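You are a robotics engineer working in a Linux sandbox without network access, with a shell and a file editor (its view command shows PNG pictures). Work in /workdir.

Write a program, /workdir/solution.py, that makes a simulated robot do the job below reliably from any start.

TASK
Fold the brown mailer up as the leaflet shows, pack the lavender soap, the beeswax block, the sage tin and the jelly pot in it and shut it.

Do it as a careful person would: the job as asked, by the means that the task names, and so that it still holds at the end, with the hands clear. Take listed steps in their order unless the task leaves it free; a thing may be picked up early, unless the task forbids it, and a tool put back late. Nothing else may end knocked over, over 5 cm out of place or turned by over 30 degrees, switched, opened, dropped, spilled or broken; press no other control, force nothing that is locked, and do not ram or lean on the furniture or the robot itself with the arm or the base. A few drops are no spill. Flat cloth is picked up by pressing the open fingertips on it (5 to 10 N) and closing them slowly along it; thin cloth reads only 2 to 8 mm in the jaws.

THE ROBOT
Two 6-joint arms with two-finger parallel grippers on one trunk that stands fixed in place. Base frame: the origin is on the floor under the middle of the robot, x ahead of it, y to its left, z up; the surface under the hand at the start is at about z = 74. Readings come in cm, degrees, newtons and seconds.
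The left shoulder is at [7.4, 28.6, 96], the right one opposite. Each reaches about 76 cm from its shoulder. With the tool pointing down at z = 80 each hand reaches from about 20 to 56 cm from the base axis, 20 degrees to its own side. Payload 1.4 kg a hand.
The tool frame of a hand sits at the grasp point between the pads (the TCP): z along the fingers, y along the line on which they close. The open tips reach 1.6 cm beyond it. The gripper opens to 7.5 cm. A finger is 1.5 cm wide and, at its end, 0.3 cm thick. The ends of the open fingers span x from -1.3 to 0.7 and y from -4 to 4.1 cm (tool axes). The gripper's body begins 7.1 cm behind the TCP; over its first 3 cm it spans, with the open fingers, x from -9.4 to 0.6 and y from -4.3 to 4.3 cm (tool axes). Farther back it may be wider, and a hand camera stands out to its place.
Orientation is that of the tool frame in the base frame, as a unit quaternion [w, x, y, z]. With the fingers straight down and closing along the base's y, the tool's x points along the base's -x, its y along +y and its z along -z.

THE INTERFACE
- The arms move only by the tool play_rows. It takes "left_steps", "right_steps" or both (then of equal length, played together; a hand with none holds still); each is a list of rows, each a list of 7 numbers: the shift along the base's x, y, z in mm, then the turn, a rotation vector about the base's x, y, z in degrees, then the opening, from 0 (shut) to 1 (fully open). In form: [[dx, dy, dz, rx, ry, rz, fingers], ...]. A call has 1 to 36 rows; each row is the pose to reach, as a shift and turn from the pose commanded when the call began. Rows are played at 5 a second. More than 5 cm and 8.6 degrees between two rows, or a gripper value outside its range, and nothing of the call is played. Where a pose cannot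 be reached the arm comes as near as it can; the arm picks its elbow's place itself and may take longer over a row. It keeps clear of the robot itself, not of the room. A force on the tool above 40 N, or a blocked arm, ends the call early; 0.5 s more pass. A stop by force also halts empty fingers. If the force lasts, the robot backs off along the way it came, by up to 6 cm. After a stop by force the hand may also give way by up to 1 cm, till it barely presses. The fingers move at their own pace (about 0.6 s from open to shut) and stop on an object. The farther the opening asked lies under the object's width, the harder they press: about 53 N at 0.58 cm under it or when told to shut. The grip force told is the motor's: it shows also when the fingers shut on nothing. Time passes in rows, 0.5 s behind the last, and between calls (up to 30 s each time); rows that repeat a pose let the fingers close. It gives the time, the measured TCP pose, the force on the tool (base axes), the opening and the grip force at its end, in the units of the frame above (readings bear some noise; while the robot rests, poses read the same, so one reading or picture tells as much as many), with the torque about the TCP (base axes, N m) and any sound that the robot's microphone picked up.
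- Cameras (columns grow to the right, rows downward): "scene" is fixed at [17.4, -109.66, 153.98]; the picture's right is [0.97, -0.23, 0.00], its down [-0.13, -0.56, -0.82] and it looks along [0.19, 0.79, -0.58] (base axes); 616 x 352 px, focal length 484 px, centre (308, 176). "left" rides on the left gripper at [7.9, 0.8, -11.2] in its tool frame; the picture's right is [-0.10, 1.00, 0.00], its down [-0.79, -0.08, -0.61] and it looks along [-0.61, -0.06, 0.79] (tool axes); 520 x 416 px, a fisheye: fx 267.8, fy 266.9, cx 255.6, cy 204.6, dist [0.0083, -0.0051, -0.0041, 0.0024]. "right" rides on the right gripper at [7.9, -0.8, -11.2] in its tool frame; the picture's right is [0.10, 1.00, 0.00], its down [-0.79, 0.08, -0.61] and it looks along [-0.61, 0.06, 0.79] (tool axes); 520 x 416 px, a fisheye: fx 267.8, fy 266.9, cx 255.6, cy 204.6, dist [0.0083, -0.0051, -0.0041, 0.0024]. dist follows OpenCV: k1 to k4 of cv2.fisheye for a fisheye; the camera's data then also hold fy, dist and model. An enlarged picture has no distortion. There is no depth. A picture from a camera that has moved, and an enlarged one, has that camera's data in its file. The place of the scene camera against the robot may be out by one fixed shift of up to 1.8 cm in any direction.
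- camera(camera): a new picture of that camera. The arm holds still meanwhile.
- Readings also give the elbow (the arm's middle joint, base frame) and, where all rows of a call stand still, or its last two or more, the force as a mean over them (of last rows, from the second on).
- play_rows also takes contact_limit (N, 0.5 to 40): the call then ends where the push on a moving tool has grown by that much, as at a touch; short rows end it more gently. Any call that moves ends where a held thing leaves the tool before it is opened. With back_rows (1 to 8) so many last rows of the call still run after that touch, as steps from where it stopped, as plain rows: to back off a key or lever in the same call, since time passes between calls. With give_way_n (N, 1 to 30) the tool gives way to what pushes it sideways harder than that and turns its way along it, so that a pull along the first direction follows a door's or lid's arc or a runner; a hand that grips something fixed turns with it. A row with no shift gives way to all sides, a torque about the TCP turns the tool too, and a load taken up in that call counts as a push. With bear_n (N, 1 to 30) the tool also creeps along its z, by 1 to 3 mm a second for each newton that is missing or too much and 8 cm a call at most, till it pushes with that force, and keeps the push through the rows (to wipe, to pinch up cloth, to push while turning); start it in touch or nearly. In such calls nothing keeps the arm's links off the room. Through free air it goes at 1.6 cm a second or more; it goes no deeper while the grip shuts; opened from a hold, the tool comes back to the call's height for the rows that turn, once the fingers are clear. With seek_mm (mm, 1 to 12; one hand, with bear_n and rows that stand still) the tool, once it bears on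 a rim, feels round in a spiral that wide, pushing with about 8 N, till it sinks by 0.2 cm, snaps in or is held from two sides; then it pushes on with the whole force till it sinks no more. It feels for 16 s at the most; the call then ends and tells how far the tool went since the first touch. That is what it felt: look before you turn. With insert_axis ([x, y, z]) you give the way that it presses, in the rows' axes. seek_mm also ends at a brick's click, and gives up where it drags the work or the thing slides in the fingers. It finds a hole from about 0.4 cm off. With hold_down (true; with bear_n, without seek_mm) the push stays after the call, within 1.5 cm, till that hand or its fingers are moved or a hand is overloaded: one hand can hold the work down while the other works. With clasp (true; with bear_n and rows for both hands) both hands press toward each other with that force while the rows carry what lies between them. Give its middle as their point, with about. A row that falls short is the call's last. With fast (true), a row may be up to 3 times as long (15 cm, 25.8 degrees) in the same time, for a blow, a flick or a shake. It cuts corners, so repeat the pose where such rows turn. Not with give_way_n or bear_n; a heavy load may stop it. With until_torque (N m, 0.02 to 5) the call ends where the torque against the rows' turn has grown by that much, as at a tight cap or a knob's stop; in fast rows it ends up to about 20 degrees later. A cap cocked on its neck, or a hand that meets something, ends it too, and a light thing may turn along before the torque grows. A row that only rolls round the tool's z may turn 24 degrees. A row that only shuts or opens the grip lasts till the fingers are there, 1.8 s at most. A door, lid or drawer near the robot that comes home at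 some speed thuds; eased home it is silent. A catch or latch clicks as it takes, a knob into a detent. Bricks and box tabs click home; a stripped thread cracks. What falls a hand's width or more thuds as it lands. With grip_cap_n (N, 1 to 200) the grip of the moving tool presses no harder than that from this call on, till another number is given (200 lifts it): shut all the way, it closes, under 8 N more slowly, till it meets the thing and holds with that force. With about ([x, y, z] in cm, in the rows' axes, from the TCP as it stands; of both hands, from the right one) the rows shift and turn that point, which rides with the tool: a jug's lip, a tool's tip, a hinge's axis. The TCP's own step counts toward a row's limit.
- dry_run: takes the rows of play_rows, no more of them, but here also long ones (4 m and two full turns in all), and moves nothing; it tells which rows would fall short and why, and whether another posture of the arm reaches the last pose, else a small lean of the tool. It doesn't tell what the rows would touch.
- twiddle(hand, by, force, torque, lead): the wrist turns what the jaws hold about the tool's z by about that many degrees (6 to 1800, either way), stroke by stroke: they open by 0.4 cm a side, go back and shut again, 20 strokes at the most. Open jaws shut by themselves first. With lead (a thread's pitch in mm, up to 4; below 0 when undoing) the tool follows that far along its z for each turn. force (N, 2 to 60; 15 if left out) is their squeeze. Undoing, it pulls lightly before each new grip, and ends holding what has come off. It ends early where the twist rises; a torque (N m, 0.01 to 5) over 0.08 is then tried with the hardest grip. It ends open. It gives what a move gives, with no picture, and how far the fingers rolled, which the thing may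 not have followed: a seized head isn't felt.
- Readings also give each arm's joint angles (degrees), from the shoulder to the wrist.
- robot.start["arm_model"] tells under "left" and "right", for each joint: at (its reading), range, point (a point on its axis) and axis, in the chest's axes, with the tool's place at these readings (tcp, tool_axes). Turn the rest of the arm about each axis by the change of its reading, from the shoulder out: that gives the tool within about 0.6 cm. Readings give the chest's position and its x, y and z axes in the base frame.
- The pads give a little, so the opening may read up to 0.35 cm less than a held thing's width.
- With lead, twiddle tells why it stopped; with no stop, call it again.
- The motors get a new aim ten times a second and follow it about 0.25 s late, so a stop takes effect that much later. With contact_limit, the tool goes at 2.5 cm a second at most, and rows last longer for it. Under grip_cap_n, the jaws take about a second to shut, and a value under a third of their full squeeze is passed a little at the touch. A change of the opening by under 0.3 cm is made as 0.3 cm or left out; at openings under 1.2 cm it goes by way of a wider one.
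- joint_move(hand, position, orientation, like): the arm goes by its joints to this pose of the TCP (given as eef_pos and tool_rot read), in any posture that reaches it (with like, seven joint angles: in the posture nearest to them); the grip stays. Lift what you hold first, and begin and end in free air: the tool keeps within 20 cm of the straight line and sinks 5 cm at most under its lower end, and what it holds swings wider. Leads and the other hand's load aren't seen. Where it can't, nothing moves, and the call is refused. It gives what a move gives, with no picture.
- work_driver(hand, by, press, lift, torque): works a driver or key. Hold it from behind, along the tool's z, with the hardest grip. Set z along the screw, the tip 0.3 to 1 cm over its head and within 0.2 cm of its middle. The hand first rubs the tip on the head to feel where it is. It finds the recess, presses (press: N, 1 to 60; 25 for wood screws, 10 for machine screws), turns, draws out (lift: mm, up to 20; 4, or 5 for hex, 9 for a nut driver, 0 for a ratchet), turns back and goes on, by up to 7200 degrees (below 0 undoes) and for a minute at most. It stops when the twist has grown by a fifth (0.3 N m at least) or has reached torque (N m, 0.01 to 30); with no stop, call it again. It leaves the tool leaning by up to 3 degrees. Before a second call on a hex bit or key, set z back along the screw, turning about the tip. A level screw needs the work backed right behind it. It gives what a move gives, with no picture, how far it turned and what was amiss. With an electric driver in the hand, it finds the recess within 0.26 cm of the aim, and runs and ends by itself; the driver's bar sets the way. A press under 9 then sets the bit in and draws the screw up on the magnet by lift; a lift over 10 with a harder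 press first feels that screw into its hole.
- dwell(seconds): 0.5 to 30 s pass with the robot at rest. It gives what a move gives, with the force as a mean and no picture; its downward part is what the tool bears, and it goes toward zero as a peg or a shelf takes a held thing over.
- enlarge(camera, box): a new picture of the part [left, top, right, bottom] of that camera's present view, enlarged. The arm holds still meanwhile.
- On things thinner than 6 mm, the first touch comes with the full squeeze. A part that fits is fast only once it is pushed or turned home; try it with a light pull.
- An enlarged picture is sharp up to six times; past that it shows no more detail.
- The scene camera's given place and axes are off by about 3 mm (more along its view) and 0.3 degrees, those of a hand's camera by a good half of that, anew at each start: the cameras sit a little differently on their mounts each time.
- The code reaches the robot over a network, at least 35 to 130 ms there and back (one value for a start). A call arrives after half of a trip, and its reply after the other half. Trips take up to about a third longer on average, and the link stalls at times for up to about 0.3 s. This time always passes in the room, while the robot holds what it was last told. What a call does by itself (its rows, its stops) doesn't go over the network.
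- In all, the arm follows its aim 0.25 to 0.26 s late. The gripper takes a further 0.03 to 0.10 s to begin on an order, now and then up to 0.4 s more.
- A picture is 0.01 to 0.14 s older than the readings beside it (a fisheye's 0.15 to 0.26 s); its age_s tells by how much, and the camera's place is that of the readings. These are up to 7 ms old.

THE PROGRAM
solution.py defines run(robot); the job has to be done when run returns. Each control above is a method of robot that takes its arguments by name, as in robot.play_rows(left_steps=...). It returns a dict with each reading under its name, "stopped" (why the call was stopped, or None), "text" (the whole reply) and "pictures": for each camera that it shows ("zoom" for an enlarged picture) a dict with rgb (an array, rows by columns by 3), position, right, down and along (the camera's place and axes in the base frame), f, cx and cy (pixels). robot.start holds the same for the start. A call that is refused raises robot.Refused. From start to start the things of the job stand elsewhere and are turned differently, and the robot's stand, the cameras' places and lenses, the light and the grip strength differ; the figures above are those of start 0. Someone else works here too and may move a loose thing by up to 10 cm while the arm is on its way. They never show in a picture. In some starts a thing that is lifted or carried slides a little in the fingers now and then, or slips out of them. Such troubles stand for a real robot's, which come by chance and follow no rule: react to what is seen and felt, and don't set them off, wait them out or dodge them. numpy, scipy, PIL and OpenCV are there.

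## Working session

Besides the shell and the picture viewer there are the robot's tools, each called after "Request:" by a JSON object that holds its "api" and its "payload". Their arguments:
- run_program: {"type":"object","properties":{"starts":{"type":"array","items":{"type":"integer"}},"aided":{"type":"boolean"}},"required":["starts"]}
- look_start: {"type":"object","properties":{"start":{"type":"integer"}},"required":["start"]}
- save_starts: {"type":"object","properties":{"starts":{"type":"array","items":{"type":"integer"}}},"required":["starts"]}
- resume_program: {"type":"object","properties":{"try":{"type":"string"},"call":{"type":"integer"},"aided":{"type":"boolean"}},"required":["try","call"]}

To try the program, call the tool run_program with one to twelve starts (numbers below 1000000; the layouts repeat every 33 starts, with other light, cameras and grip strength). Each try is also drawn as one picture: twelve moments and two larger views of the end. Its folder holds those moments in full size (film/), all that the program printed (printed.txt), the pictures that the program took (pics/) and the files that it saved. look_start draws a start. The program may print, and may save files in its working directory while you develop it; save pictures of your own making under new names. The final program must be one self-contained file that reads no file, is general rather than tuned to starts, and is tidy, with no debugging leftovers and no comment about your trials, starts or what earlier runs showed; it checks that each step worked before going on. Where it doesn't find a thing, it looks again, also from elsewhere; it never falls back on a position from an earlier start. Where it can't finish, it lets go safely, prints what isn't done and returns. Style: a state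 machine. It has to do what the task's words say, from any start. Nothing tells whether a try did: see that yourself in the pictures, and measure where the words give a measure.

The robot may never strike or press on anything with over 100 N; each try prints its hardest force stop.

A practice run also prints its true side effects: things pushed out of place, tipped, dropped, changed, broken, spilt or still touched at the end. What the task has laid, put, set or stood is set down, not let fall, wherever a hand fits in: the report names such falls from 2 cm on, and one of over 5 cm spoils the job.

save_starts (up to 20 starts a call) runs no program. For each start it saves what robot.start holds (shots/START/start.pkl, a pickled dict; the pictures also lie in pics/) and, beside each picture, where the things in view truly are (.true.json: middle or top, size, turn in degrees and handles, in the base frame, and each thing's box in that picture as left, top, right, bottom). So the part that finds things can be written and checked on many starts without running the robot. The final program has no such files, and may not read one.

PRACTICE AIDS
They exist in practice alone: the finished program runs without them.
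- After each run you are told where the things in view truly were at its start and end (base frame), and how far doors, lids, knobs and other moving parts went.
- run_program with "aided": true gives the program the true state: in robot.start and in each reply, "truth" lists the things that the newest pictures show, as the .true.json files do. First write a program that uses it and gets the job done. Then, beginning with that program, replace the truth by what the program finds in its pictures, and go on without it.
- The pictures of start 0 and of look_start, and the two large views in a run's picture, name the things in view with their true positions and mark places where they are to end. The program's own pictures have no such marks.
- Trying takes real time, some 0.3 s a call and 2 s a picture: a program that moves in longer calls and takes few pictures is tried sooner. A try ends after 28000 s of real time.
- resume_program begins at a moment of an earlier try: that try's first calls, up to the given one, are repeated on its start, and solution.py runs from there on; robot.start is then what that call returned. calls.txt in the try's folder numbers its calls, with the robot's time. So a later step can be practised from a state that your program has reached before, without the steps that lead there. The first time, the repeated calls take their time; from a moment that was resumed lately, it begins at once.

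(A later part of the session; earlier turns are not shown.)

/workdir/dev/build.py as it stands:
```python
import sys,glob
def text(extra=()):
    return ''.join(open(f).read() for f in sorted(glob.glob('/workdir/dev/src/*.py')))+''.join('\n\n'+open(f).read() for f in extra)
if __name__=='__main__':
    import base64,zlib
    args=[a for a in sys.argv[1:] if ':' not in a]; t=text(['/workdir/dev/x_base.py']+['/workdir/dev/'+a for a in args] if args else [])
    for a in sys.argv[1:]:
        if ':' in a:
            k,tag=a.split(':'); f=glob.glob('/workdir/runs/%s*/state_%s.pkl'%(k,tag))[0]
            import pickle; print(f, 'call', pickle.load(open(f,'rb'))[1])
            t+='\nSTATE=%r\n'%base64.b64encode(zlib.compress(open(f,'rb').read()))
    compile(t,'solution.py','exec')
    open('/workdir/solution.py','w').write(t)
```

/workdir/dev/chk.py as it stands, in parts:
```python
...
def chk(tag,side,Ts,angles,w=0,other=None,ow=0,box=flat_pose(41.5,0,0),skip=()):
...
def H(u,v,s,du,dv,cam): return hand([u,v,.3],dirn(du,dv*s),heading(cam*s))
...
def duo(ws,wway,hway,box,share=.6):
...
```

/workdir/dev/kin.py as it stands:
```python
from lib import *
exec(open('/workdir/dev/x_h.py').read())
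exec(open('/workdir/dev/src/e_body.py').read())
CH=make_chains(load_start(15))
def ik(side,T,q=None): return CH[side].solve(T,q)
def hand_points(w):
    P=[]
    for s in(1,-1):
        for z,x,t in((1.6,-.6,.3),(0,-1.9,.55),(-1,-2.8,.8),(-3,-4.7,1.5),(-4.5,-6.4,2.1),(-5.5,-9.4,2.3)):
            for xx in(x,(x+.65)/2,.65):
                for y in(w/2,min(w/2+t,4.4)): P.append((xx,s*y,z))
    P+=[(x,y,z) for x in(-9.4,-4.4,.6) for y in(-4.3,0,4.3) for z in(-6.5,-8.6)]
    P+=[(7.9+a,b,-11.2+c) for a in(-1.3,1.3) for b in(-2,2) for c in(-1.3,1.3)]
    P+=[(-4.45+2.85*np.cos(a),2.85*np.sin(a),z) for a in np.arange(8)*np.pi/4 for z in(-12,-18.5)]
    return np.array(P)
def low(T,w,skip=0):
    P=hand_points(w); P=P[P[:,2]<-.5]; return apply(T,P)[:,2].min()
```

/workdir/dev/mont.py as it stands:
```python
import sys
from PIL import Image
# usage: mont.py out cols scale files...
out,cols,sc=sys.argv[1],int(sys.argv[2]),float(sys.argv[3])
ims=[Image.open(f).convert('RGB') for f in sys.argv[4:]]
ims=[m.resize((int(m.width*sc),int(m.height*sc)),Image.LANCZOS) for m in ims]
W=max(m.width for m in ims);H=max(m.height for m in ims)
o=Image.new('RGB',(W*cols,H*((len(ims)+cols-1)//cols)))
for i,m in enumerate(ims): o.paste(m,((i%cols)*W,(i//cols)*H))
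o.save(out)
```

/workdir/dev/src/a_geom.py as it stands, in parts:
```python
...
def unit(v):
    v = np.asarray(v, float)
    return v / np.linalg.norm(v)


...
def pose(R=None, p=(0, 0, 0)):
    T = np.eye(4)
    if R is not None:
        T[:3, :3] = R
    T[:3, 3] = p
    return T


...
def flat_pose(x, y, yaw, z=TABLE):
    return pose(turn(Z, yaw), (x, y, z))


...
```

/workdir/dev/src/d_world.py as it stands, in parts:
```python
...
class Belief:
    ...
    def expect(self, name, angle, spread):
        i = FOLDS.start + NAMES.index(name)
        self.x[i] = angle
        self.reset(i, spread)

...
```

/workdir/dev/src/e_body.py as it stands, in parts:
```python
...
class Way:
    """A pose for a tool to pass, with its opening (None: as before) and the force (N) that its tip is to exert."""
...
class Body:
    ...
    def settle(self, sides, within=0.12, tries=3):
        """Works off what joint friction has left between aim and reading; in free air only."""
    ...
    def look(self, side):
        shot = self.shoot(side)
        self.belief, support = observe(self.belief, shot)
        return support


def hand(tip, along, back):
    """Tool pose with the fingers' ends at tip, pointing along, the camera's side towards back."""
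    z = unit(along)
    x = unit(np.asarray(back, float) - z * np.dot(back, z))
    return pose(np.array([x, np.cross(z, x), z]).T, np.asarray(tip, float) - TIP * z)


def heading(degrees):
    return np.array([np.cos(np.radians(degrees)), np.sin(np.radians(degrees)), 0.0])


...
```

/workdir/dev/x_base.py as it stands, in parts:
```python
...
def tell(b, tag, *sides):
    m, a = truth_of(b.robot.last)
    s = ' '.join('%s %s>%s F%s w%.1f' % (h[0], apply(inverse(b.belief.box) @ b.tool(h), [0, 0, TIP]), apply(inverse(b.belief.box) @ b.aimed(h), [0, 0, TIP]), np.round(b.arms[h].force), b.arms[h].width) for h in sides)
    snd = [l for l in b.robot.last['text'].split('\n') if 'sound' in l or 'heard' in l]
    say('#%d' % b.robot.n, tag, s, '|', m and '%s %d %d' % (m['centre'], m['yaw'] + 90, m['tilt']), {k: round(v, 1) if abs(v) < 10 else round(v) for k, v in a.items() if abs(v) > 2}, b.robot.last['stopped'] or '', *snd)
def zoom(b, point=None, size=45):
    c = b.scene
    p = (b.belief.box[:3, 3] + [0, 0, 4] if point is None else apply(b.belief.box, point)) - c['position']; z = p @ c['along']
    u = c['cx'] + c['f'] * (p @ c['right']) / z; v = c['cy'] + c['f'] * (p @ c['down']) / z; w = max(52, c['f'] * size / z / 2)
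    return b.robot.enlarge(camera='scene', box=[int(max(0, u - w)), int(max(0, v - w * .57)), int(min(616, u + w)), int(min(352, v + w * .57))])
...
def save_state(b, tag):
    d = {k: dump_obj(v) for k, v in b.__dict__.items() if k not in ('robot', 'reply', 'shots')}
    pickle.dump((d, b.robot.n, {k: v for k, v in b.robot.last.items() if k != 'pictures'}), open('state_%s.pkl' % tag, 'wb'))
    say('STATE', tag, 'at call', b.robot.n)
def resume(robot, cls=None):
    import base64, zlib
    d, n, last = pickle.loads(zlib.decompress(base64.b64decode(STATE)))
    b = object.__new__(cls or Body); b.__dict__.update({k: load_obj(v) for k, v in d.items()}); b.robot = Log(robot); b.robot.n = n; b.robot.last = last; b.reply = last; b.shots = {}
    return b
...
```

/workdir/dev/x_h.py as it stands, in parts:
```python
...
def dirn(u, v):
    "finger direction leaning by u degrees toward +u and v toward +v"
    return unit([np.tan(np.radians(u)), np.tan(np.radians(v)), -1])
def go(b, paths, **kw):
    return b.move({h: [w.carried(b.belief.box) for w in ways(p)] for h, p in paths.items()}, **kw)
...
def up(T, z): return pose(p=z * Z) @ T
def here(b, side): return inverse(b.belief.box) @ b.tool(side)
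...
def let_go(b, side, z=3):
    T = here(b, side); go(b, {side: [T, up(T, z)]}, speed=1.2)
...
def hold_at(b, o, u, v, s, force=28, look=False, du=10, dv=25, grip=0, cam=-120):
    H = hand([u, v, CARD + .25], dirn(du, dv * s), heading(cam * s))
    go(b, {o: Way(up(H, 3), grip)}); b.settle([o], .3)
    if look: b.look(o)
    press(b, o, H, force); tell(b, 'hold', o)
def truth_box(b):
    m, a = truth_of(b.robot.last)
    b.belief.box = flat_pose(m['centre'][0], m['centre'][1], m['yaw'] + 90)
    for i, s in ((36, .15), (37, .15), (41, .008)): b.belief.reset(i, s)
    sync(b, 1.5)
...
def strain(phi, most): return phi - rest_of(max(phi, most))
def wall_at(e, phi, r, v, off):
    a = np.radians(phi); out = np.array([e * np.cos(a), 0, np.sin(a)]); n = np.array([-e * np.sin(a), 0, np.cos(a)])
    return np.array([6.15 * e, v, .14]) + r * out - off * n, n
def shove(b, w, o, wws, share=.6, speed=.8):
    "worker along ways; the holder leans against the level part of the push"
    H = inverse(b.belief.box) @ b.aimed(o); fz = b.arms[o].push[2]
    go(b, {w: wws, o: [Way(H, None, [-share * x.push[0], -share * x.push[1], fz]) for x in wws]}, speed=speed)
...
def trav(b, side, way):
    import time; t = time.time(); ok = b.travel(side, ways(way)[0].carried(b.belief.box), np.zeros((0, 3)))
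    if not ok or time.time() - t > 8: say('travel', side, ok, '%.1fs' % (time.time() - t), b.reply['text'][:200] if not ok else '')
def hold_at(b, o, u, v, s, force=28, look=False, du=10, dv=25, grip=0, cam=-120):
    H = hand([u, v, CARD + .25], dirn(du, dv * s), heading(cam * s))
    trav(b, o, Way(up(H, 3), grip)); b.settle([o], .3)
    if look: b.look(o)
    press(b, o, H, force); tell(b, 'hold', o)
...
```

```bash
cd /workdir/dev; cat src/c_fit.py src/d_world.py; cat last.sh pics.sh lib.py; tail -30 ../runs/044_start15/say.txt | cut -c1-330
```

```text
# ---------------------------------------------------------------- fitting the mailer to a picture

def make_edge_samples(step=0.45):
    """Points along the panels' outlines: panel, place in the blank, outward direction, panel beyond a crease."""
    index, places, outward = [], [], []
    for i, name in enumerate(NAMES):
        outline = PANELS[name][3]
        for a, b in zip(outline, np.roll(outline, -1, axis=0)):
            length = np.linalg.norm(b - a)
            if length < 0.7:
                continue
            n = np.array([b[1] - a[1], a[0] - b[0]]) / length
            if inside_outline(outline, ((a + b) / 2 + 0.02 * n)[None])[0]:
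                n = -n
            for s in (np.arange(round(length / step)) + 0.5) / round(length / step):
                index.append(i)
                places.append(a + s * (b - a))
                outward.append(n)
    index, places, outward = np.array(index), np.array(places), np.array(outward)
    beyond = np.full(len(index), -1)
    for i, name in enumerate(NAMES):
        beyond[inside_outline(PANELS[name][3], places + 0.05 * outward)] = i
    return index, np.c_[places, np.full(len(index), CARD / 2)], np.c_[outward, np.zeros(len(index))], beyond


EDGE_PANEL, EDGE_PLACE, EDGE_OUT, EDGE_BEYOND = make_edge_samples()


def first_hit(poses, origin, targets):
    """For rays from origin through targets: the nearest panel met, and where (1 = at the target)."""
    best, which = np.full(len(targets), np.inf), np.full(len(targets), -1)
    for i, name in enumerate(NAMES):
        back = inverse(poses[name])
        o = apply(back, origin)
        d = apply(back, targets) - o
        face = CARD if o[2] > CARD / 2 else 0.0
        s = (face - o[2]) / np.where(np.abs(d[:, 2]) < 1e-9, 1e-9, d[:, 2])
        hit = (s > 0) & (s < best)
        hit[hit] = inside_outline(PANELS[name][3], o[:2] + s[hit, None] * d[hit, :2])
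        best[hit], which[hit] = s[hit], i
    return which, best


ANCESTORS = np.zeros((len(NAMES), len(NAMES)), bool)
for _i, _name in enumerate(NAMES):
    if PANELS[_name][0] is not None:
        ANCESTORS[_i] = ANCESTORS[NAMES.index(PANELS[_name][0])]
        ANCESTORS[_i, _i] = True


def dots(a, b):
    return np.einsum('ni,ni->n', a, b)


def subset(edges, which):
    return {key: values[which] for key, values in edges.items()}


def sample(image, pixels):
    pixels = np.asarray(pixels, np.float32)
    return cv2.remap(image, pixels[..., 0], pixels[..., 1], cv2.INTER_LINEAR, borderMode=cv2.BORDER_REPLICATE)


def prepare(view):
    """Brightness and brownness of each pixel, and where the picture shows the robot or nothing."""
    if hasattr(view, 'features'):
        return
    rgb = cv2.GaussianBlur(view.rgb.astype(np.float32), (0, 0), 0.7)
    light = np.log(rgb.mean(axis=2) + 10)
    brown = np.log((rgb[..., 0] + 10) / (rgb[..., 2] + 10))
    bright = np.percentile(light, 85)
    lit = light > bright - 0.45
    view.white = np.percentile(brown[lit], 10)
    dark = ((light < bright - 0.75) & (brown < view.white + 0.2)) | (light < bright - 1.7)
    dark = cv2.morphologyEx(dark.astype(np.uint8), cv2.MORPH_OPEN, np.ones((5, 5), np.uint8))
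    dark[[0, -1], :] = dark[:, [0, -1]] = 1
    view.hidden = cv2.dilate(dark, np.ones((5, 5), np.uint8))
    view.features = np.dstack([light, brown, view.hidden.astype(np.float32)])


def visible_edges(view, camera, angles):
    """The mailer's edges that a camera (its pose in the mailer's frame) should see."""
    poses = panel_poses(angles)
    all_poses = np.array([poses[n] for n in NAMES])
    T = all_poses[EDGE_PANEL]
    eye = camera[:3, 3]
    middle = np.einsum('nij,nj->ni', T[:, :3, :3], EDGE_PLACE) + T[:, :3, 3]
    out = np.einsum('nij,nj->ni', T[:, :3, :3], EDGE_OUT)
    sight = eye - middle
    sight /= np.linalg.norm(sight, axis=1, keepdims=True)
    facing = dots(T[:, :3, 2], sight)
    face = T[:, :3, 2] * np.sign(facing)[:, None]
    crease = EDGE_BEYOND >= 0
    bent = dots(T[:, :3, 2], all_poses[EDGE_BEYOND, :3, 2]) < 0.9
    cut_seen = (dots(out, sight) > 0) & ~crease
    P = middle + face * np.where(cut_seen, -CARD / 2, CARD / 2)[:, None] - out * (crease & (facing > 0))[:, None] * CARD / 2
    to_camera = inverse(camera)
    Pc = apply(to_camera, P)
    pixel = view.project(Pc)
    i = np.flatnonzero((pixel > 3).all(axis=1) & (pixel < (view.width - 4, view.height - 4)).all(axis=1)
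                       & (Pc[:, 2] > 1) & (np.abs(facing) > 0.07) & (bent | ~crease))
    own, _ = first_hit(poses, eye, middle[i] + face[i] * CARD / 2 - 0.2 * out[i])
    i = i[own == EDGE_PANEL[i]]
    tangent = view.project(apply(to_camera, P[i] + 0.05 * np.cross(face[i], out[i]))) - pixel[i]
    normal = np.c_[tangent[:, 1], -tangent[:, 0]] / np.linalg.norm(tangent, axis=1, keepdims=True)
    normal *= np.sign(dots(normal, view.project(apply(to_camera, P[i] + 0.05 * out[i])) - pixel[i]))[:, None]
    behind, depth = first_hit(poses, eye, apply(camera, view.rays(pixel[i] + 4 * normal)))
    step = np.abs(dots(all_poses[behind, :3, 2], face[i])) < 0.9
    step |= ~crease[i] & (depth - np.linalg.norm(Pc[i], axis=1) > 1.5)
    edges = dict(panel=EDGE_PANEL[i], point=Pc[i], pixel=pixel[i], normal=normal, outline=behind < 0)
    return subset(edges, (behind < 0) | step)


def edge_slopes(view, camera, angles, edges):
    """Pixels by which each edge moves with the camera's pose and with the fold angles."""
    shifts = np.stack([view.project(edges['point'] + 0.01 * e) - edges['pixel'] for e in np.eye(3)], axis=2) / 0.01
    slope = np.einsum('ni,nij->nj', edges['normal'], shifts)
    poses, by_angle = panel_poses(angles), np.zeros((len(slope), len(NAMES)))
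    for k, name in enumerate(NAMES):
        T = inverse(camera) @ poses[name]
        motion = np.cross(T[:3, :3] @ PANELS[name][2], edges['point'] - apply(T, PANELS[name][1]))
        by_angle[:, k] = ANCESTORS[edges['panel'], k] * dots(slope, motion) * np.pi / 180
    return np.c_[-slope, np.cross(slope, edges['point'])], by_angle


def edge_strength(view, edges, reach):
    """How much the picture looks like each edge, at each whole pixel across it."""
    if not len(edges['pixel']):
        return np.zeros((0, 2 * reach + 1))
    offsets = np.arange(-reach - 3, reach + 4)
    line = edges['pixel'][:, None] + offsets[None, :, None] * edges['normal'][:, None]
    side = np.c_[edges['normal'][:, 1], -edges['normal'][:, 0]][:, None]
    profile = sum(sample(view.features, line + k * side) for k in (-1.5, 0, 1.5)) / 3
    fall = (profile[:, 1:-5] + profile[:, 2:-4] - profile[:, 4:-2] - profile[:, 5:-1]) / 2
    strength = np.where(edges['outline'][:, None], fall[..., 1] - 0.5 * fall[..., 0],
                        0.8 * np.abs(fall[..., 0]) + 0.4 * np.abs(fall[..., 1]))
    hidden = (profile[:, 1:-5, 2] + profile[:, 5:-1, 2]) > 0
    return np.where(hidden, 0.0, np.maximum(strength, 1e-3))


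def trust_in(strength):
    return np.clip((strength - 0.06) / 0.12, 0, 1)


def agreement(view, camera, angles, reach=2):
    """Edges that the picture bears out count for a shape; those that it does not, against."""
    edges = visible_edges(view, camera, angles)
    s = edge_strength(view, edges, reach)
    found = trust_in((s * (1 - 0.04 * np.arange(-reach, reach + 1) ** 2)).max(axis=1, initial=0))
    return ((found - np.where(edges['outline'], 0.45, 0.3)) * (s.min(axis=1, initial=1) > 0)).sum()


def best_camera_shift(view, edges, covariance):
    """The change of the camera's pose, drawn from its covariance, that best lays the outline on the picture."""
    random = np.random.default_rng(0)
    edges = subset(edges, slice(None, None, 1 + len(edges['pixel']) // 150))
    root, best = np.linalg.cholesky(covariance + 1e-9 * np.eye(6)), np.zeros((1, 6))
    for count, scale, blur in ((1500, 1.2, 5.0), (800, 0.4, 3.5), (500, 0.15, 2.0)):
        soft = cv2.GaussianBlur(view.features, (0, 0), blur)
        draws = np.vstack([best, best[random.integers(len(best), size=count)] + scale * random.normal(size=(count, 6))])
        shifts = draws @ root.T
        pixels = view.project(np.einsum('kni,kij->knj', edges['point'] - shifts[:, None, :3], Rot.from_rotvec(shifts[:, 3:]).as_matrix()))
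        inner, outer = [sample(soft, pixels + k * 1.5 * blur * edges['normal']) for k in (-1, 1)]
        score = (np.clip(inner[..., 1] - outer[..., 1], -0.3, 0.3) * (inner[..., 2] + outer[..., 2] < 0.4)).sum(axis=1)
        best = draws[np.argsort(0.15 * (draws ** 2).sum(axis=1) - score)[:12]]
    return root @ best[0]


# ---------------------------------------------------------------- what the robot believes

SIDES = ('left', 'right')
SIGN = {'left': 1, 'right': -1}
OTHER = {'left': 'right', 'right': 'left'}
OFFSET_SPREAD = np.array([0.6, 1.5, 2.5, 3.5, 2.0, 2.5])
PLAY_SPREAD = np.array([0.15, 0.3, 0.4, 0.55, 0.4, 0.75])
JOINT_FRICTION = np.array([0.18, 1.1, 0.7, 0.8, 0.7, 0.95])
JOINT_STIFFNESS = np.array([80.0, 80, 80, 10, 10, 10])
BOX, FOLDS = slice(36, 42), slice(42, 42 + len(NAMES))


def read_pose(reply, side):
    w, x, y, z = reply[side + '_tool_rot']
    return pose(Rot.from_quat([x, y, z, w]).as_matrix(), reply[side + '_eef_pos'])


class Belief:
    """Kalman estimate of each arm's errors (joint offsets, foot, tool, play in the
    gears), of the mailer's pose and of its fold angles."""

    def __init__(self, chains):
        self.chains = chains
        self.box = flat_pose(38, 0, 0)
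        self.x = np.zeros(FOLDS.stop)
        arm = np.r_[OFFSET_SPREAD, [1.2] * 3, [0.3] * 3, PLAY_SPREAD]
        self.P = np.diag(np.r_[arm, arm, 20, 20, 0.02, 0.001, 0.001, 1.0, [0.2] * len(NAMES)] ** 2)
        for side in SIDES:
            q, _ = chains[side].solve(pose(turn(Z, -30 * SIGN[side]) @ np.diag([-1.0, 1, -1]), (35, 12 * SIGN[side], 85)))
            J = self.arm_jacobian(side, q, self.tool(side, q)[:3, 3])[:3]
            self.P = np.linalg.inv(np.linalg.inv(self.P) + J.T @ J / 0.6 ** 2)

    def copy(self):
        other = object.__new__(Belief)
        other.chains, other.box, other.x, other.P = self.chains, self.box.copy(), self.x.copy(), self.P.copy()
        return other

    def errors(self, side):
        x = self.x[18 * SIDES.index(side):]
        return x[:6] + x[12:18], x[6:9], x[9:12]

    def tool(self, side, q):
        """Where the tool truly is at these joint readings."""
        joints, foot, tip = self.errors(side)
        return pose(p=foot) @ self.chains[side].forward(q + joints)[0] @ pose(p=tip)

    def joints_for(self, side, T, near):
        joints, foot, tip = self.errors(side)
        chain = self.chains[side]
        q, room = chain.solve(pose(p=-foot) @ T @ pose(p=-tip), None if near is None else near + joints)
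        q = q - joints
        return q, room if room <= -90 else min((q - chain.range[:, 0]).min(), (chain.range[:, 1] - q).min())

    def arm_jacobian(self, side, q, point):
        """Shift and turn (base axes) of a point on the hand for each entry of the state."""
        joints, foot, _ = self.errors(side)
        T, points, axes = self.chains[side].forward(q + joints)
        J, k = np.zeros((6, len(self.x))), 18 * SIDES.index(side)
        J[:, k:k + 6] = J[:, k + 12:k + 18] = np.vstack([np.cross(axes, point - foot - points).T, axes.T]) * np.pi / 180
        J[:3, k + 6:k + 9] = np.eye(3)
        J[:3, k + 9:k + 12] = T[:3, :3]
        return J

    def camera(self, side, q, mount):
        """A hand camera's pose in the mailer's frame, and how it changes with the state."""
        C = self.tool(side, q) @ mount
        J = self.arm_jacobian(side, q, C[:3, 3])
        axes = self.box[:3, :3]
        J[:3, 36:39] = -axes
        J[:3, 39:42] = -np.cross(axes.T, C[:3, 3] - self.box[:3, 3]).T
        J[3:, 39:42] = -axes
        return inverse(self.box) @ C, np.vstack([C[:3, :3].T @ J[:3], C[:3, :3].T @ J[3:]])

    def shifted(self, dx):
        other = self.copy()
        other.x = self.x + dx
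        other.x[BOX] = 0
        other.box = self.box @ twist(dx[BOX])
        return other

    def measured(self, row, miss, spread):
        gain = self.P @ row / (row @ self.P @ row + spread ** 2)
        other = self.shifted(gain * miss)
        other.P = self.P - np.outer(gain, row @ self.P)
        return other

    @property
    def angles(self):
        return dict(zip(NAMES, self.x[FOLDS]))

    @property
    def doubts(self):
        return dict(zip(NAMES, np.sqrt(np.diag(self.P)[FOLDS])))

    def reset(self, i, spread):
        self.P[i, :] = self.P[:, i] = 0
        self.P[i, i] = spread ** 2

    def expect(self, name, angle, spread):
        i = FOLDS.start + NAMES.index(name)
        self.x[i] = angle
        self.reset(i, spread)

    def nudged(self, shift, degrees):
        """The mailer may have slid by about this much."""
        for i, spread in ((36, shift), (37, shift), (41, np.radians(degrees))):
            self.P[i, i] += spread ** 2

    def joints_moved(self, side, travel):
        """The play in a joint is taken up anew as it moves."""
        k = 18 * SIDES.index(side) + 12
        keep = np.ones(len(self.x))
        keep[k:k + 6] = np.exp(-np.abs(travel) / 6.0)
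        self.x *= keep
        self.P = self.P * np.outer(keep, keep)
        self.P[range(k, k + 6), range(k, k + 6)] += (1 - keep[k:k + 6] ** 2) * PLAY_SPREAD ** 2


def refine(prior, dx, shot, panels, reaches):
    """Draws the belief onto the edges of these panels; gives the change, its information and each panel's share of matched edges."""
    view, dx = shot['view'], dx.copy()
    information = total = np.linalg.inv(prior.P)
    matched, seen = np.zeros(len(NAMES)), np.zeros(len(NAMES))
    for reach in reaches:
        now = prior.shifted(dx)
        camera, by_state = now.camera(shot['side'], shot['q'], shot['mount'])
        edges = visible_edges(view, camera, now.angles)
        edges = subset(edges, panels[edges['panel']] & (edges['outline'] | (reach <= 4)))
        if len(edges['panel']) < 10:
            continue
        s = edge_strength(view, edges, reach)
        k = np.clip(s.argmax(axis=1), 1, 2 * reach - 1)
        n = np.arange(len(k))
        a, b, c = s[n, k - 1], s[n, k], s[n, k + 1]
        miss = k - reach + np.clip(0.5 * (a - c) / np.minimum(a - 2 * b + c, -1e-6), -1, 1)
        trust = trust_in(b) * (a > 0) * (c > 0)
        by_camera, by_angle = edge_slopes(view, camera, now.angles, edges)
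        J = by_camera @ by_state
        J[:, FOLDS] = by_angle
        step = np.zeros(len(dx))
        for scale in (reach, reach / 2, reach / 4):
            w = trust / (1 + ((miss - J @ step) / max(scale, 0.8)) ** 2) ** 2 / np.where(edges['outline'], 4, 16)
            total = information + J.T @ (w[:, None] * J)
            step = np.linalg.solve(total, J.T @ (w * miss) - information @ dx)
        dx += step
        matched = np.bincount(edges['panel'], trust * (np.abs(miss - J @ step) < 1.8), len(NAMES))
        seen = np.bincount(edges['panel'], s[:, reach] > 0, len(NAMES))
    return dx, total, matched, seen


def observe(prior, shot):
    """The belief after one picture, and the share of the mailer's edges that it found (None where too few are in view)."""
    view = shot['view']
    prepare(view)
    doubtful = np.sqrt(np.diag(prior.P)[FOLDS]) > 2.6
    sure = ~(ANCESTORS & doubtful).any(axis=1)
    dx = np.zeros(len(prior.x))
    camera, J = prior.camera(shot['side'], shot['q'], shot['mount'])
    edges = visible_edges(view, camera, prior.angles)
    edges = subset(edges, edges['outline'] & sure[edges['panel']])
    if len(edges['panel']) >= 15:
        S = J @ prior.P @ J.T
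        by_camera, _ = edge_slopes(view, camera, prior.angles, edges)
        if np.median(dots(by_camera @ S, by_camera)) > 4.0 ** 2:
            dx = prior.P @ J.T @ np.linalg.solve(S + np.diag([1e-4] * 3 + [1e-6] * 3), best_camera_shift(view, edges, S))
        dx = refine(prior, dx, shot, sure, (8, 5, 3))[0]
    now = prior.shifted(dx)
    camera, angles = now.camera(shot['side'], shot['q'], shot['mount'])[0], now.angles
    for k in np.flatnonzero(doubtful):
        name, mean, doubt = NAMES[k], prior.angles[NAMES[k]], prior.doubts[NAMES[k]]
        offsets = np.arange(0, min(2.7 * doubt, 100), 1.5 if ANCESTORS[:, k].sum() > 3 else 3.0)
        offsets = [d for d in np.r_[offsets, -offsets[1:]] if -25 < mean + d < 185]
        angles[name] = mean + max(offsets, key=lambda d: agreement(view, camera, {**angles, name: mean + d}) - 0.7 * (d / doubt) ** 2)
        dx[FOLDS.start + k] = angles[name] - mean
    panels = np.ones(len(NAMES), bool)
    for reaches in ((4, 3), (3, 3)):
        dx, total, matched, seen = refine(prior, dx, shot, panels, reaches)
        if reaches[0] == 4:
            share = matched.sum() / seen.sum() if seen.sum() >= 25 else None
            for k in np.flatnonzero(doubtful):
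                if matched @ ANCESTORS[:, k] < 4 + 0.3 * seen @ ANCESTORS[:, k]:
                    panels &= ~ANCESTORS[:, k]
                    dx[FOLDS.start + k] = 0
    if share is None or share < 0.35:
        return prior, share
    result = prior.shifted(dx)
    result.P = np.linalg.inv(total)
    return result, share
#!/bin/bash
# prints say.txt (and any traceback) of the newest run(s)
n=$(ls /workdir/runs | sed 's/_.*//' | sort -n | tail -1)
for d in /workdir/runs/${n}_*; do echo "== $d"; cat $d/say.txt 2>/dev/null | tail -n ${1:-100}; tail -n 12 $d/printed.txt; done
#!/bin/bash
# montage of pictures of the newest run: pics.sh pattern cols scale [tail n]
n=$(ls /workdir/runs | sed 's/_.*//' | sort -n | tail -1)
cd /workdir/dev; python3 mont.py m.png ${2:-3} ${3:-1} $(ls /workdir/runs/${n}_*/pics/*${1}*.png | sort -V | tail -n ${4:-12})
import sys,glob,json,pickle,os
for _f in sorted(glob.glob('/workdir/dev/src/*.py')): exec(compile(open(_f).read(),_f,'exec'))
np.set_printoptions(precision=2,suppress=True,linewidth=200)
def load_pic(path):
    c=json.load(open(path[:-3]+'json')); c['rgb']=cv2.imread(path)[...,::-1].copy(); return c
def load_start(i): return pickle.load(open(f'/workdir/shots/{i}/start.pkl','rb'))
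def start_truth(i):
    T={}
    for c in ['scene','left','right']:
        for t in json.load(open(f'/workdir/shots/{i}/pics/000_{c}.true.json'))['things']: T[t['name']]=t
    return T
def true_box(T):
    c=T['brown mailer']['centre']; a=T['brown mailer']['yaw']+90
    if 'brown mailer left inner wall' in T and 'brown mailer right inner wall' in T:
        d=np.array(T['brown mailer left inner wall']['handles'][0])-T['brown mailer right inner wall']['handles'][0]; a=np.degrees(np.arctan2(-d[0],d[1]))
    return flat_pose(c[0],c[1],a)
def draw(view,cam_in_box,angles,sc=2,color=(0,255,0),im=None):
    if im is None: im=cv2.resize(view.rgb[...,::-1],None,fx=sc,fy=sc,interpolation=cv2.INTER_CUBIC)
    poses=panel_poses(angles); Ci=inverse(cam_in_box)
    Ts=np.array([poses[n] for n in NAMES])[EDGE_PANEL]
    P=np.einsum('nij,nj->ni',Ts[:,:3,:3],EDGE_PLACE)+Ts[:,:3,3]
    s=np.sign(np.einsum('ni,ni->n',Ts[:,:3,2],cam_in_box[:3,3]-P)); P=P+Ts[:,:3,2]*s[:,None]*CARD/2
    w,b=first_hit(poses,cam_in_box[:3,3],P)
    for p,v in zip(view.project(apply(Ci,P)),b>0.97):
        if v and abs(p).max()<5000: cv2.circle(im,tuple(int(x) for x in ((p+.5)*sc-.5)*16),16,color,-1,cv2.LINE_AA,4)
    return im
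def load_log(d):
    L=[]
    with open(d+'/log.pkl','rb') as f:
        while True:
            try: L.append(pickle.load(f))
            except (EOFError,pickle.UnpicklingError): break
    fs=[f for f in sorted(glob.glob(d+'/pics/*.png'),key=lambda f:int(os.path.basename(f).split('_')[0])) if not os.path.basename(f).startswith('000')]
    pe=[e for e in L if e['name'] in('camera','enlarge')]
    for e,f in zip(pe[::-1],fs[::-1]): e['pic']=f
    return L
def runs(n=1): return sorted(glob.glob('/workdir/runs/*'),key=lambda d:int(os.path.basename(d).split('_')[0]))[-n:]
def rundir(k): return glob.glob('/workdir/runs/%03d_*'%k)[0]
def rp(r,h):
    q=r[h+'_tool_rot']; return pose(Rot.from_quat([*q[1:],q[0]]).as_matrix(),r[h+'_eef_pos'])
def load_look(k,n):
    exec(open('/workdir/dev/x_base.py').read(),globals())
    pr,shot,pic,m,a=pickle.load(open(rundir(k)+'/look_%d.pkl'%n,'rb')); shot['view']=View(pic); return load_obj(pr),shot,m,a
def show_look(b,shot,sc=1.4): return draw(shot['view'],b.camera(shot['side'],shot['q'],shot['mount'])[0],b.angles,sc)
press miss -0.14
#254 hold r [-3.4 -3.7  0.1]>[-3.1 -3.4  0.4] F[ 1.  2. 15.] w0.0 | [44.1, -1.0, 74.1] 3 0 {'front': 62, 'backearL': 73, 'wingL': 12, 'back': 55} 
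   #259 look l 0.87 [44.1 -1.1] 3.1 frontearL 71~3(74)
#262 slide 4.0 d=0.58 l [-0.2 20.8  0.3]>[-0.5 21.4  0.3] F[-1.  3.  0.] w3.1 | [44.1, -1.0, 74.1] 3 0 {'front': 62, 'back': 55, 'frontearL': 74, 'backearL': 73} 
#263 lifted l [-0.  18.7  6.8]>[-0.4 19.2  7.2] F[-0.  4. -0.] w3.1 | [44.1, -1.0, 74.1] 3 0 {'innerL': 12, 'front': 62, 'topL': 13, 'outerL': 18, 'frontearL': 74, 'back': 55, 'backearL': 73} 
#265 up l [ 0.3  6.5 12.5]>[-0.5  7.8 11.9] F[-4.  2.  1.] w3.0 | [44.1, -1.1, 74.1] 3 0 {'innerL': 8.4, 'front': 62, 'topL': 9.1, 'outerL': 88, 'backearL': 89, 'frontearL': 89, 'back': 55, 'wingL': 12} 
#267 off l [ 0.  19.   9.8]>[-0.5 19.5 10.2] F[-0. -0. -2.] w3.0 | [44.1, -1.1, 74.1] 3 0 {'front': 62, 'outerL': 41, 'back': 55, 'frontearL': 74, 'backearL': 73} 
   #272 look l 0.91 [44.1 -1.1] 3.2 outerL 42~1(41)
STATE a at call 272
#273 roll 18 l [-0.6  8.7 11. ]>[-0.9  9.  11.4] F[-4.  2. -0.] w0.0 | [44.1, -1.1, 74.1] 3 0 {'innerL': 5.2, 'topL': 5.7, 'front': 62, 'outerL': 90, 'frontearL': 91, 'backearL': 91, 'back': 55, 'wingL': 12} 
#275 roll 55 l [-0.7  6.   9.1]>[-0.9  5.8  9.7] F[-3.  2.  4.] w0.0 | [44.1, -1.1, 74.1] 3 0 {'innerL': 13, 'topL': 19, 'front': 62, 'outerL': 101, 'frontearL': 113, 'backearL': 110, 'back': 56} 
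#277 roll 88 l [-0.8  8.4  7.6]>[-1.   8.2  7.2] F[-4.  2.  6.] w6.8 | [44.1, -1.1, 74.1] 3 0 {'topL': 19, 'innerL': 44, 'front': 60, 'outerL': 103, 'frontearL': 120, 'backearL': 114, 'back': 56, 'wingL': 12} 
#279 roll 120 l [-0.7  7.6  6.9]>[-1.   7.9  4.9] F[ 0. -3. 17.] w5.0 | [44.1, -1.1, 74.1] 3 0 {'topL': 19, 'innerL': 54, 'outerL': 103, 'front': 59, 'frontearL': 118, 'backearL': 115, 'back': 57, 'wingL': 12} 
#281 roll 150 l [-0.6  6.7  6.5]>[-1.   8.3  3. ] F[-1. -5. 18.] w3.2 | [44.1, -1.1, 74.1] 3 0 {'topL': 18, 'innerL': 57, 'outerL': 104, 'front': 58, 'frontearL': 121, 'backearL': 118, 'back': 58} 
#283 roll 180 l [-0.5  6.5  6.3]>[-1.   9.3  2.1] F[-1. -3. 16.] w0.9 | [44.1, -1.1, 74.1] 3 0 {'topL': 29, 'innerL': 41, 'outerL': 109, 'front': 57, 'frontearL': 137, 'backearL': 137, 'back': 57} 
#285 squeezed l [-0.6  6.3  6.1]>[-1.   9.2  2.1] F[-2. -3. 14.] w0.7 | [44.1, -1.1, 74.1] 3 0 {'topL': 28, 'innerL': 39, 'outerL': 112, 'front': 56, 'frontearL': 145, 'backearL': 144, 'back': 55} 
#286 wiggle l [-0.5  6.2  6.1]>[-1.   9.7  2.1] F[-1. -5. 13.] w0.7 | [44.1, -1.1, 74.1] 3 0 {'topL': 28, 'innerL': 36, 'outerL': 114, 'front': 55, 'frontearL': 148, 'backearL': 148, 'back': 54} 
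#287 wiggle l [-0.6  5.9  6. ]>[-1.   8.6  2.1] F[-3. -0. 14.] w0.7 | [44.1, -1.1, 74.1] 3 0 {'topL': 28, 'innerL': 35, 'outerL': 116, 'front': 54, 'frontearL': 154, 'backearL': 153, 'back': 53} 
#288 wiggle l [-0.5  5.9  6. ]>[-1.   9.1  2.1] F[-0. -4. 15.] w0.7 | [44.1, -1.1, 74.1] 3 0 {'topL': 28, 'innerL': 34, 'outerL': 117, 'front': 52, 'frontearL': 154, 'backearL': 154, 'back': 52} 
#290 open l [-0.2  6.4 12.2]>[-0.5  6.8 12.7] F[ 1.  1. -1.] w4.0 | [44.1, -1.1, 74.1] 3 0 {'innerL': 29, 'front': 56, 'topL': 22, 'frontearL': 88, 'outerL': 70, 'backearL': 88, 'back': 54} 
STATE b at call 292
```

```bash
cd /workdir/dev; ls ../runs/044_start15/pics | head -30; ./pics.sh zoom 3 0.8 9; ls ../start0/pics; cat ../runs/043_start15/say.txt | cut -c1-260
```

```text
294_zoom.json
294_zoom.png
306_left.json
306_left.png
312_zoom.json
312_zoom.png
314_zoom.json
314_zoom.png
320_left.json
320_left.png
323_zoom.json
323_zoom.png
325_zoom.json
325_zoom.png
327_zoom.json
327_zoom.png
329_zoom.json
329_zoom.png
331_zoom.json
331_zoom.png
333_zoom.json
333_zoom.png
340_zoom.json
340_zoom.png
341_left.json
341_left.png
000_left.json
000_left.png
000_right.json
000_right.png
000_scene.json
000_scene.png
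travel left False 1.6s time: 286.2
left_eef_pos: [46.32, 3.9, 85.21]
left_tool_rot: [0.266, 0.653, 0.695, 0.143]
left_force: [-2.7, 2.9, 0.4]
left_ft_torque: [0.03, 0.04, -0.01]
left_width: 0.0
left_grip_force: 36.0
left_jo
   #181 look r 0.89 [43.6 -1.4] 5.9 
#189 rocked l [12.5  4.   6. ]>[12.5  4.   6.5] F[ 2. -3. -1.] w0.0 | [44.4, -1.0, 76.2] 3 19 {'back': 63, 'wingL': 12} 
#191 under r [-6.6 -2.9  4.8]>[-6.8 -3.3  4. ] F[-2. -2.  1.] w7.5 | [44.4, -1.0, 76.2] 3 19 {'back': 63, 'wingL': 12} 
#194 released l [6.3 3.9 8.5]>[5.7 4.  9.1] F[ 3. -2. -0.] w0.0 r [-6.6 -2.9  4.8]>[-6.8 -3.3  4. ] F[-2. -0.  2.] w7.5 | [44.3, -1.0, 75.6] 3 13 {'back': 63, 'wingL': 12} 
#199 held l [ 0.3  3.6 -0.5]>[0.8 3.5 0.5] F[ 1. -2. 27.] w0.0 r [-7.2 -2.9  3.9]>[-6.8 -3.3  4. ] F[-2. -1. -3.] w7.5 | [44.1, -1.0, 74.1] 3 0 {'front': 25, 'back': 63} 
STATE a at call 200
#201 push 50 r [-7.4 -3.4  5.7]>[-8.6 -3.8  4.7] F[ 0.  2. -7.] w2.4 l [-0.   3.5 -0.7]>[0.8 3.5 0.5] F[ 4. -2. 26.] w0.0 | [44.1, -1.0, 74.1] 3 0 {'front': 58, 'back': 63, 'wingL': 12} 
#203 push 75 r [-5.8 -3.6  6.8]>[-6.8 -3.8  5.8] F[-4. -1. -5.] w2.4 l [-0.   3.3 -0.6]>[0.8 3.5 0.5] F[ 7. -3. 26.] w0.0 | [44.1, -1.0, 74.1] 3 0 {'front': 77, 'back': 63, 'wingL': 12} 
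#205 push 105 r [-3.  -3.4  7.4]>[-4.2 -3.8  5.9] F[-4. -2.  2.] w2.4 l [-0.1  3.4 -0.8]>[0.8 3.5 0.5] F[ 4. -2. 24.] w0.0 | [44.1, -1.0, 74.1] 3 0 {'front': 106, 'back': 63} 
#207 push 135 r [-0.9 -3.4  6.1]>[-1.9 -3.8  4.7] F[-3. -1.  5.] w2.4 l [-0.   3.5 -0.7]>[0.8 3.5 0.5] F[ 3. -2. 26.] w0.0 | [44.1, -1.0, 74.1] 3 0 {'front': 131, 'back': 63} 
#209 push 150 r [-0.3 -3.4  5.3]>[-1.1 -3.8  3.7] F[-5. -2.  9.] w2.4 l [ 0.1  3.6 -0.7]>[0.8 3.5 0.5] F[ 3. -3. 26.] w0.0 | [44.1, -1.0, 74.1] 3 0 {'front': 140, 'back': 63, 'frontearL': -7.7, 'frontearR': -7.7} 
   #213 look r 0.29 [43.6 -1.4] 5.9 front 80~12(73)
#213 relaxed r [-7.7 -2.7 10.7]>[-8.4 -3.3  9.5] F[ 1.  0. -0.] w2.4 | [44.1, -1.0, 74.1] 3 0 {'front': 73, 'back': 63, 'wingL': 12} 
   #216 look l 0.85 [43.8 -1. ] 3.1 front 73~1(73) back 62~1(63)
STATE b at call 216
   #221 look r 0.6 [44.  -1.1] 2.9 
press miss -0.12
#223 hold r [-1.3 -4.7  0.1]>[-0.7 -4.5  0.6] F[ 3.  3. 14.] w0.0 | [44.1, -1.0, 74.1] 3 0 {'front': 73, 'back': 63} 
   #228 look l 0.83 [44.1 -1.2] 2.9 
#229 behind l [-8.2 13.7  2.6]>[-8.5 13.7  2.8] F[-3.  1.  2.] w0.0 | [44.1, -1.0, 74.1] 3 0 {'frontearL': 3.0, 'front': 73, 'back': 63} 
#230 half l [-2.1 10.2  5. ]>[-3.3 11.2  4.5] F[-3.  2.  0.] w0.0 | [44.1, -1.0, 74.1] 3 0 {'frontearL': 85, 'front': 77, 'back': 63} 
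#231 over l [-5.2  5.8  3.8]>[-4.6  6.1  4.1] F[ 1. -0.  0.] w0.0 | [44.1, -1.0, 74.1] 3 0 {'frontearL': 146, 'front': 62, 'back': 63} 
   #235 look l 0.68 [43.9 -0.8] 2.7 frontearL 86~15(74)
#235 ear done l [-2.7 16.2  6.4]>[-3.4 16.4  6.6] F[ 0. -0. -3.] w0.0 | [44.1, -1.0, 74.1] 3 0 {'front': 62, 'frontearL': 74, 'back': 63} 
   #240 look l 0.67 [44.  -0.9] 2.7 frontearL 86~15(?)
#241 behind l [ 9.7 14.6  1.6]>[ 9.1 13.6  2.5] F[ 4.  3. -1.] w0.0 | [44.1, -1.0, 74.1] 3 0 {'backearL': -4.2, 'front': 62, 'back': 63, 'wingL': 12} 
#242 half l [ 4.1 10.2  4.5]>[ 4.3 11.1  5. ] F[ 2.  1. -2.] w0.0 | [44.1, -1.0, 74.1] 3 0 {'backearL': 80, 'front': 62, 'frontearL': 74, 'wingL': 12, 'back': 66} 
#243 over l [6.4 6.  4.5]>[5.3 6.  4.3] F[-2.  2.  2.] w0.0 | [44.1, -1.0, 74.1] 3 0 {'backearL': 143, 'back': 54, 'front': 62, 'wingL': 12, 'frontearL': 74} 
   #247 look l 0.59 [44.2 -1. ] 2.3 frontearL 70~3(?) backearL 90~5(73)
#247 ear done l [ 6.1 16.5  8. ]>[ 5.2 16.6  8.3] F[ 0. -0. -2.] w0.0 | [44.1, -1.0, 74.1] 3 0 {'front': 62, 'backearL': 73, 'wingL': 12, 'back': 55} 
STATE c at call 248
```

View /workdir/dev/m.png

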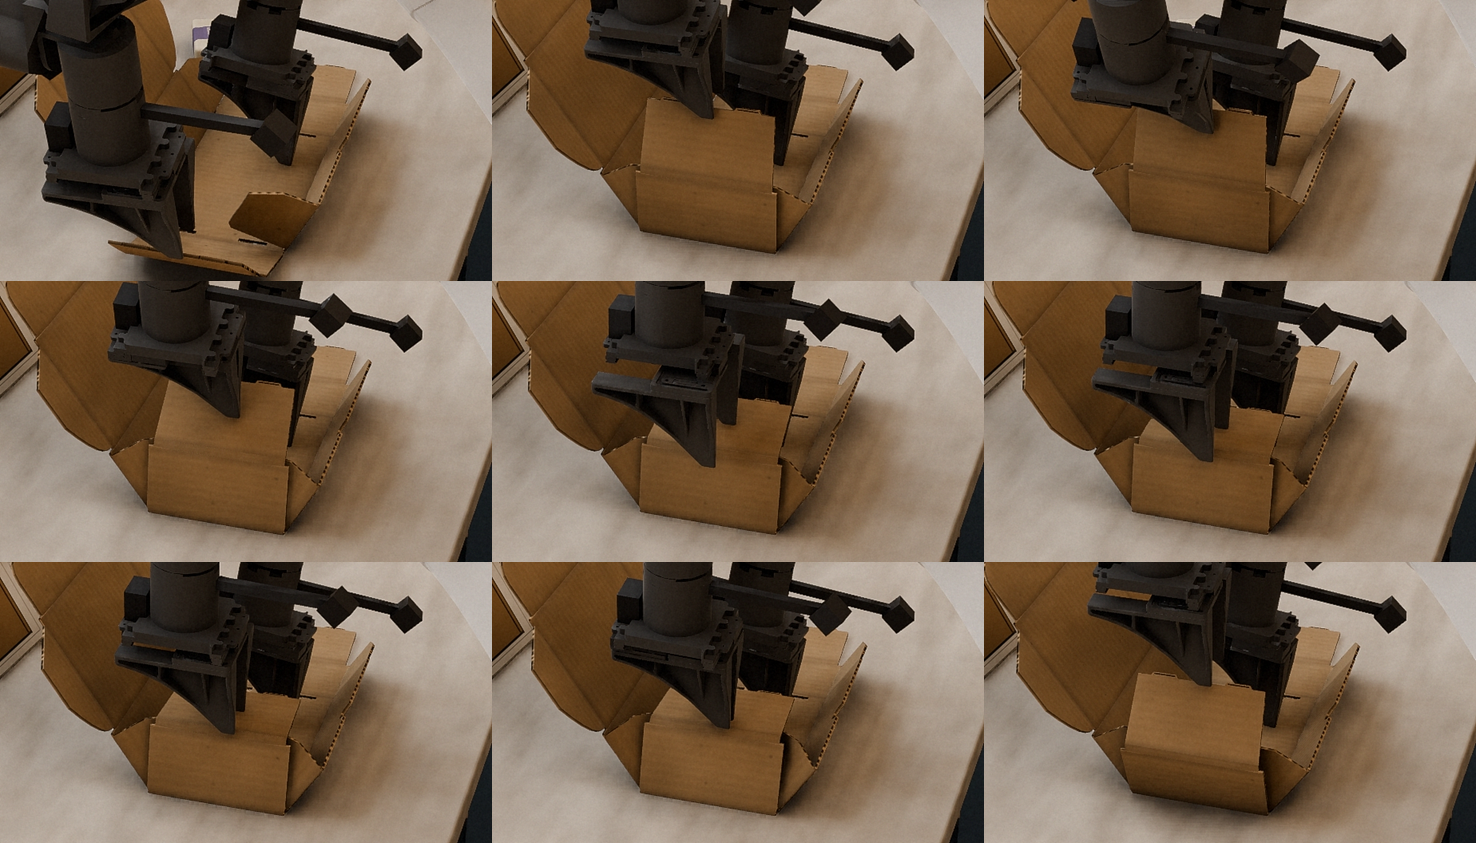

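```bash
cd /workdir/dev; cat >> x_h.py <<'E'
def wing_way(s, phi, most, r=11, v=10.5, off=.6, M=35):
    p, n = wall_at(1, phi, r, v * s, off); return Way(hand(p, dirn(0, -58 * s), -X), 0, M * max(0, strain(phi, most)) / strain(max(phi, most), most) / r * n)
def crush_way(e, s, phi, F, r=5.3, v=3.5, off=.35, du=None):
    "closed finger of the hand on side s on the outer face of a wall"
    p, n = wall_at(e, phi, r, v * s, off); du = np.interp(phi, [95, 150], [-22, -5]) * e if du is None else du
    return Way(hand(p, dirn(du, -12 * s), heading(100 * s)), 0, F * unit(n - .5 * Z))
E
cat > t10.py <<'E'
from chk import *
B=flat_pose(43.5,0,0)
ph=[60,80,100,120,140,150]
chk('wing','left',[wing_way(1,p,146).T for p in ph],[{'back':p} for p in ph],other=H(-1,-14.5,1,5,32,-170),box=B,skip=('wingL',))
ph=[100,110,125,140,155,170]
for p in ph: chk('crush%d'%p,'right',crush_way(1,-1,p,0).T,{'back':p},other=wing_way(1,148,146).T,box=B,skip=())
print(duo('right',[crush_way(1,-1,p,F) for p,F in((140,9),(155,15),(170,25))],wing_way(1,148,146),B,0))
for p in ph: chk('fcrush%d'%p,'left',crush_way(-1,1,p,0).T,{'back':88,'front':p},box=B,skip=())
E
python3 t10.py
```

```text
wing           ik [17 30 30 30 30 30] j4 plate 14.8 table 6.9 hands 25.1 {}
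crush100       ik [-90] j4 plate 0.0 table 0.0 hands [] {}
crush110       ik [-90] j4 plate 0.0 table 0.0 hands [] {}
crush125       ik [-90] j4 plate 0.0 table 0.0 hands [] {}
crush140       ik [18] j4 plate 14.5 table 5.0 hands 9.6 {'back': 0.2, 'lid': 0.3}
crush155       ik [29] j4 plate 15.7 table 3.9 hands 8.7 {'back': 0.2, 'lid': 0.4}
crush170       ik [32] j4 plate 15.7 table 2.6 hands 7.9 {'back': 0.3, 'lid': 0.5}
[ 7.95  7.9   7.22 13.67 18.92]
fcrush100      ik [63] j3 plate 15.2 table 6.4 hands [] {'front': 0.0}
fcrush110      ik [66] j4 plate 16.9 table 6.3 hands [] {'front': 0.0}
fcrush125      ik [60] j4 plate 18.1 table 5.8 hands [] {'front': 0.1}
fcrush140      ik [54] j4 plate 18.2 table 5.0 hands [] {'front': 0.1}
fcrush155      ik [51] j4 plate 17.9 table 3.9 hands [] {'front': 0.2, 'tuck': 0.9}
fcrush170      ik [52] j4 plate 17.4 table 2.6 hands [] {'front': 0.2, 'tuck': 0.3}
```

```bash
cd /workdir/dev; cat > x_e23.py <<'E'
def run(robot):
    b = resume(robot); w, o, s = 'left', 'right', 1
    truth_box(b); b.belief.expect('back', 73, 1); b.belief.expect('front', 0, .2)
    hold_at(b, o, -1, -14.5 * s, s, 28, du=5, dv=32, cam=-170)
    trav(b, w, wing_way(s, 62, 146, v=17)); b.settle([w]); b.look(w); go(b, {w: wing_way(s, 62, 146)})
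    shove(b, w, o, [wing_way(s, p, 146) for p in np.linspace(62, 148, 8)[1:]]); tell(b, 'pushed', w, o)
    T = here(b, o); go(b, {o: [T, pose(p=[1, -4 * s, 3]) @ T]}, speed=1.2); tell(b, 'free', w)
    b.belief.expect('back', 140, 5)
    trav(b, o, Way(up(crush_way(1, -s, 140, 0).T, 2.5), 0)); b.settle([o], .3); tell(b, 'above', o); zoom(b)
    for p, F in ((145, 8), (152, 12), (158, 16), (164, 20), (170, 25), (174, 30)):
        go(b, {o: crush_way(1, -s, p, F)}, speed=.7); tell(b, 'crush %d' % F, o)
    zoom(b)
    go(b, {o: [crush_way(1, -s, 155, 8), crush_way(1, -s, 140, 0), up(crush_way(1, -s, 140, 0).T, 3)]}, speed=.8); tell(b, 'back', o, w)
    hold_at(b, o, -1, -14.5 * s, s, 28, du=5, dv=32, cam=-170)
    shove(b, w, o, [wing_way(s, p, 170) for p in np.linspace(140, 70, 5)[1:]] + [wing_way(s, 70, 170, v=17)]); let_go(b, o, 4); tell(b, 'relaxed', w); zoom(b)
    save_state(b, 'a')
E
python3 build.py x_h.py x_e23.py 041:b; ls -d ../runs/041*
```

```text
/workdir/runs/041_start15/state_b.pkl call 175
../runs/041_start15
```

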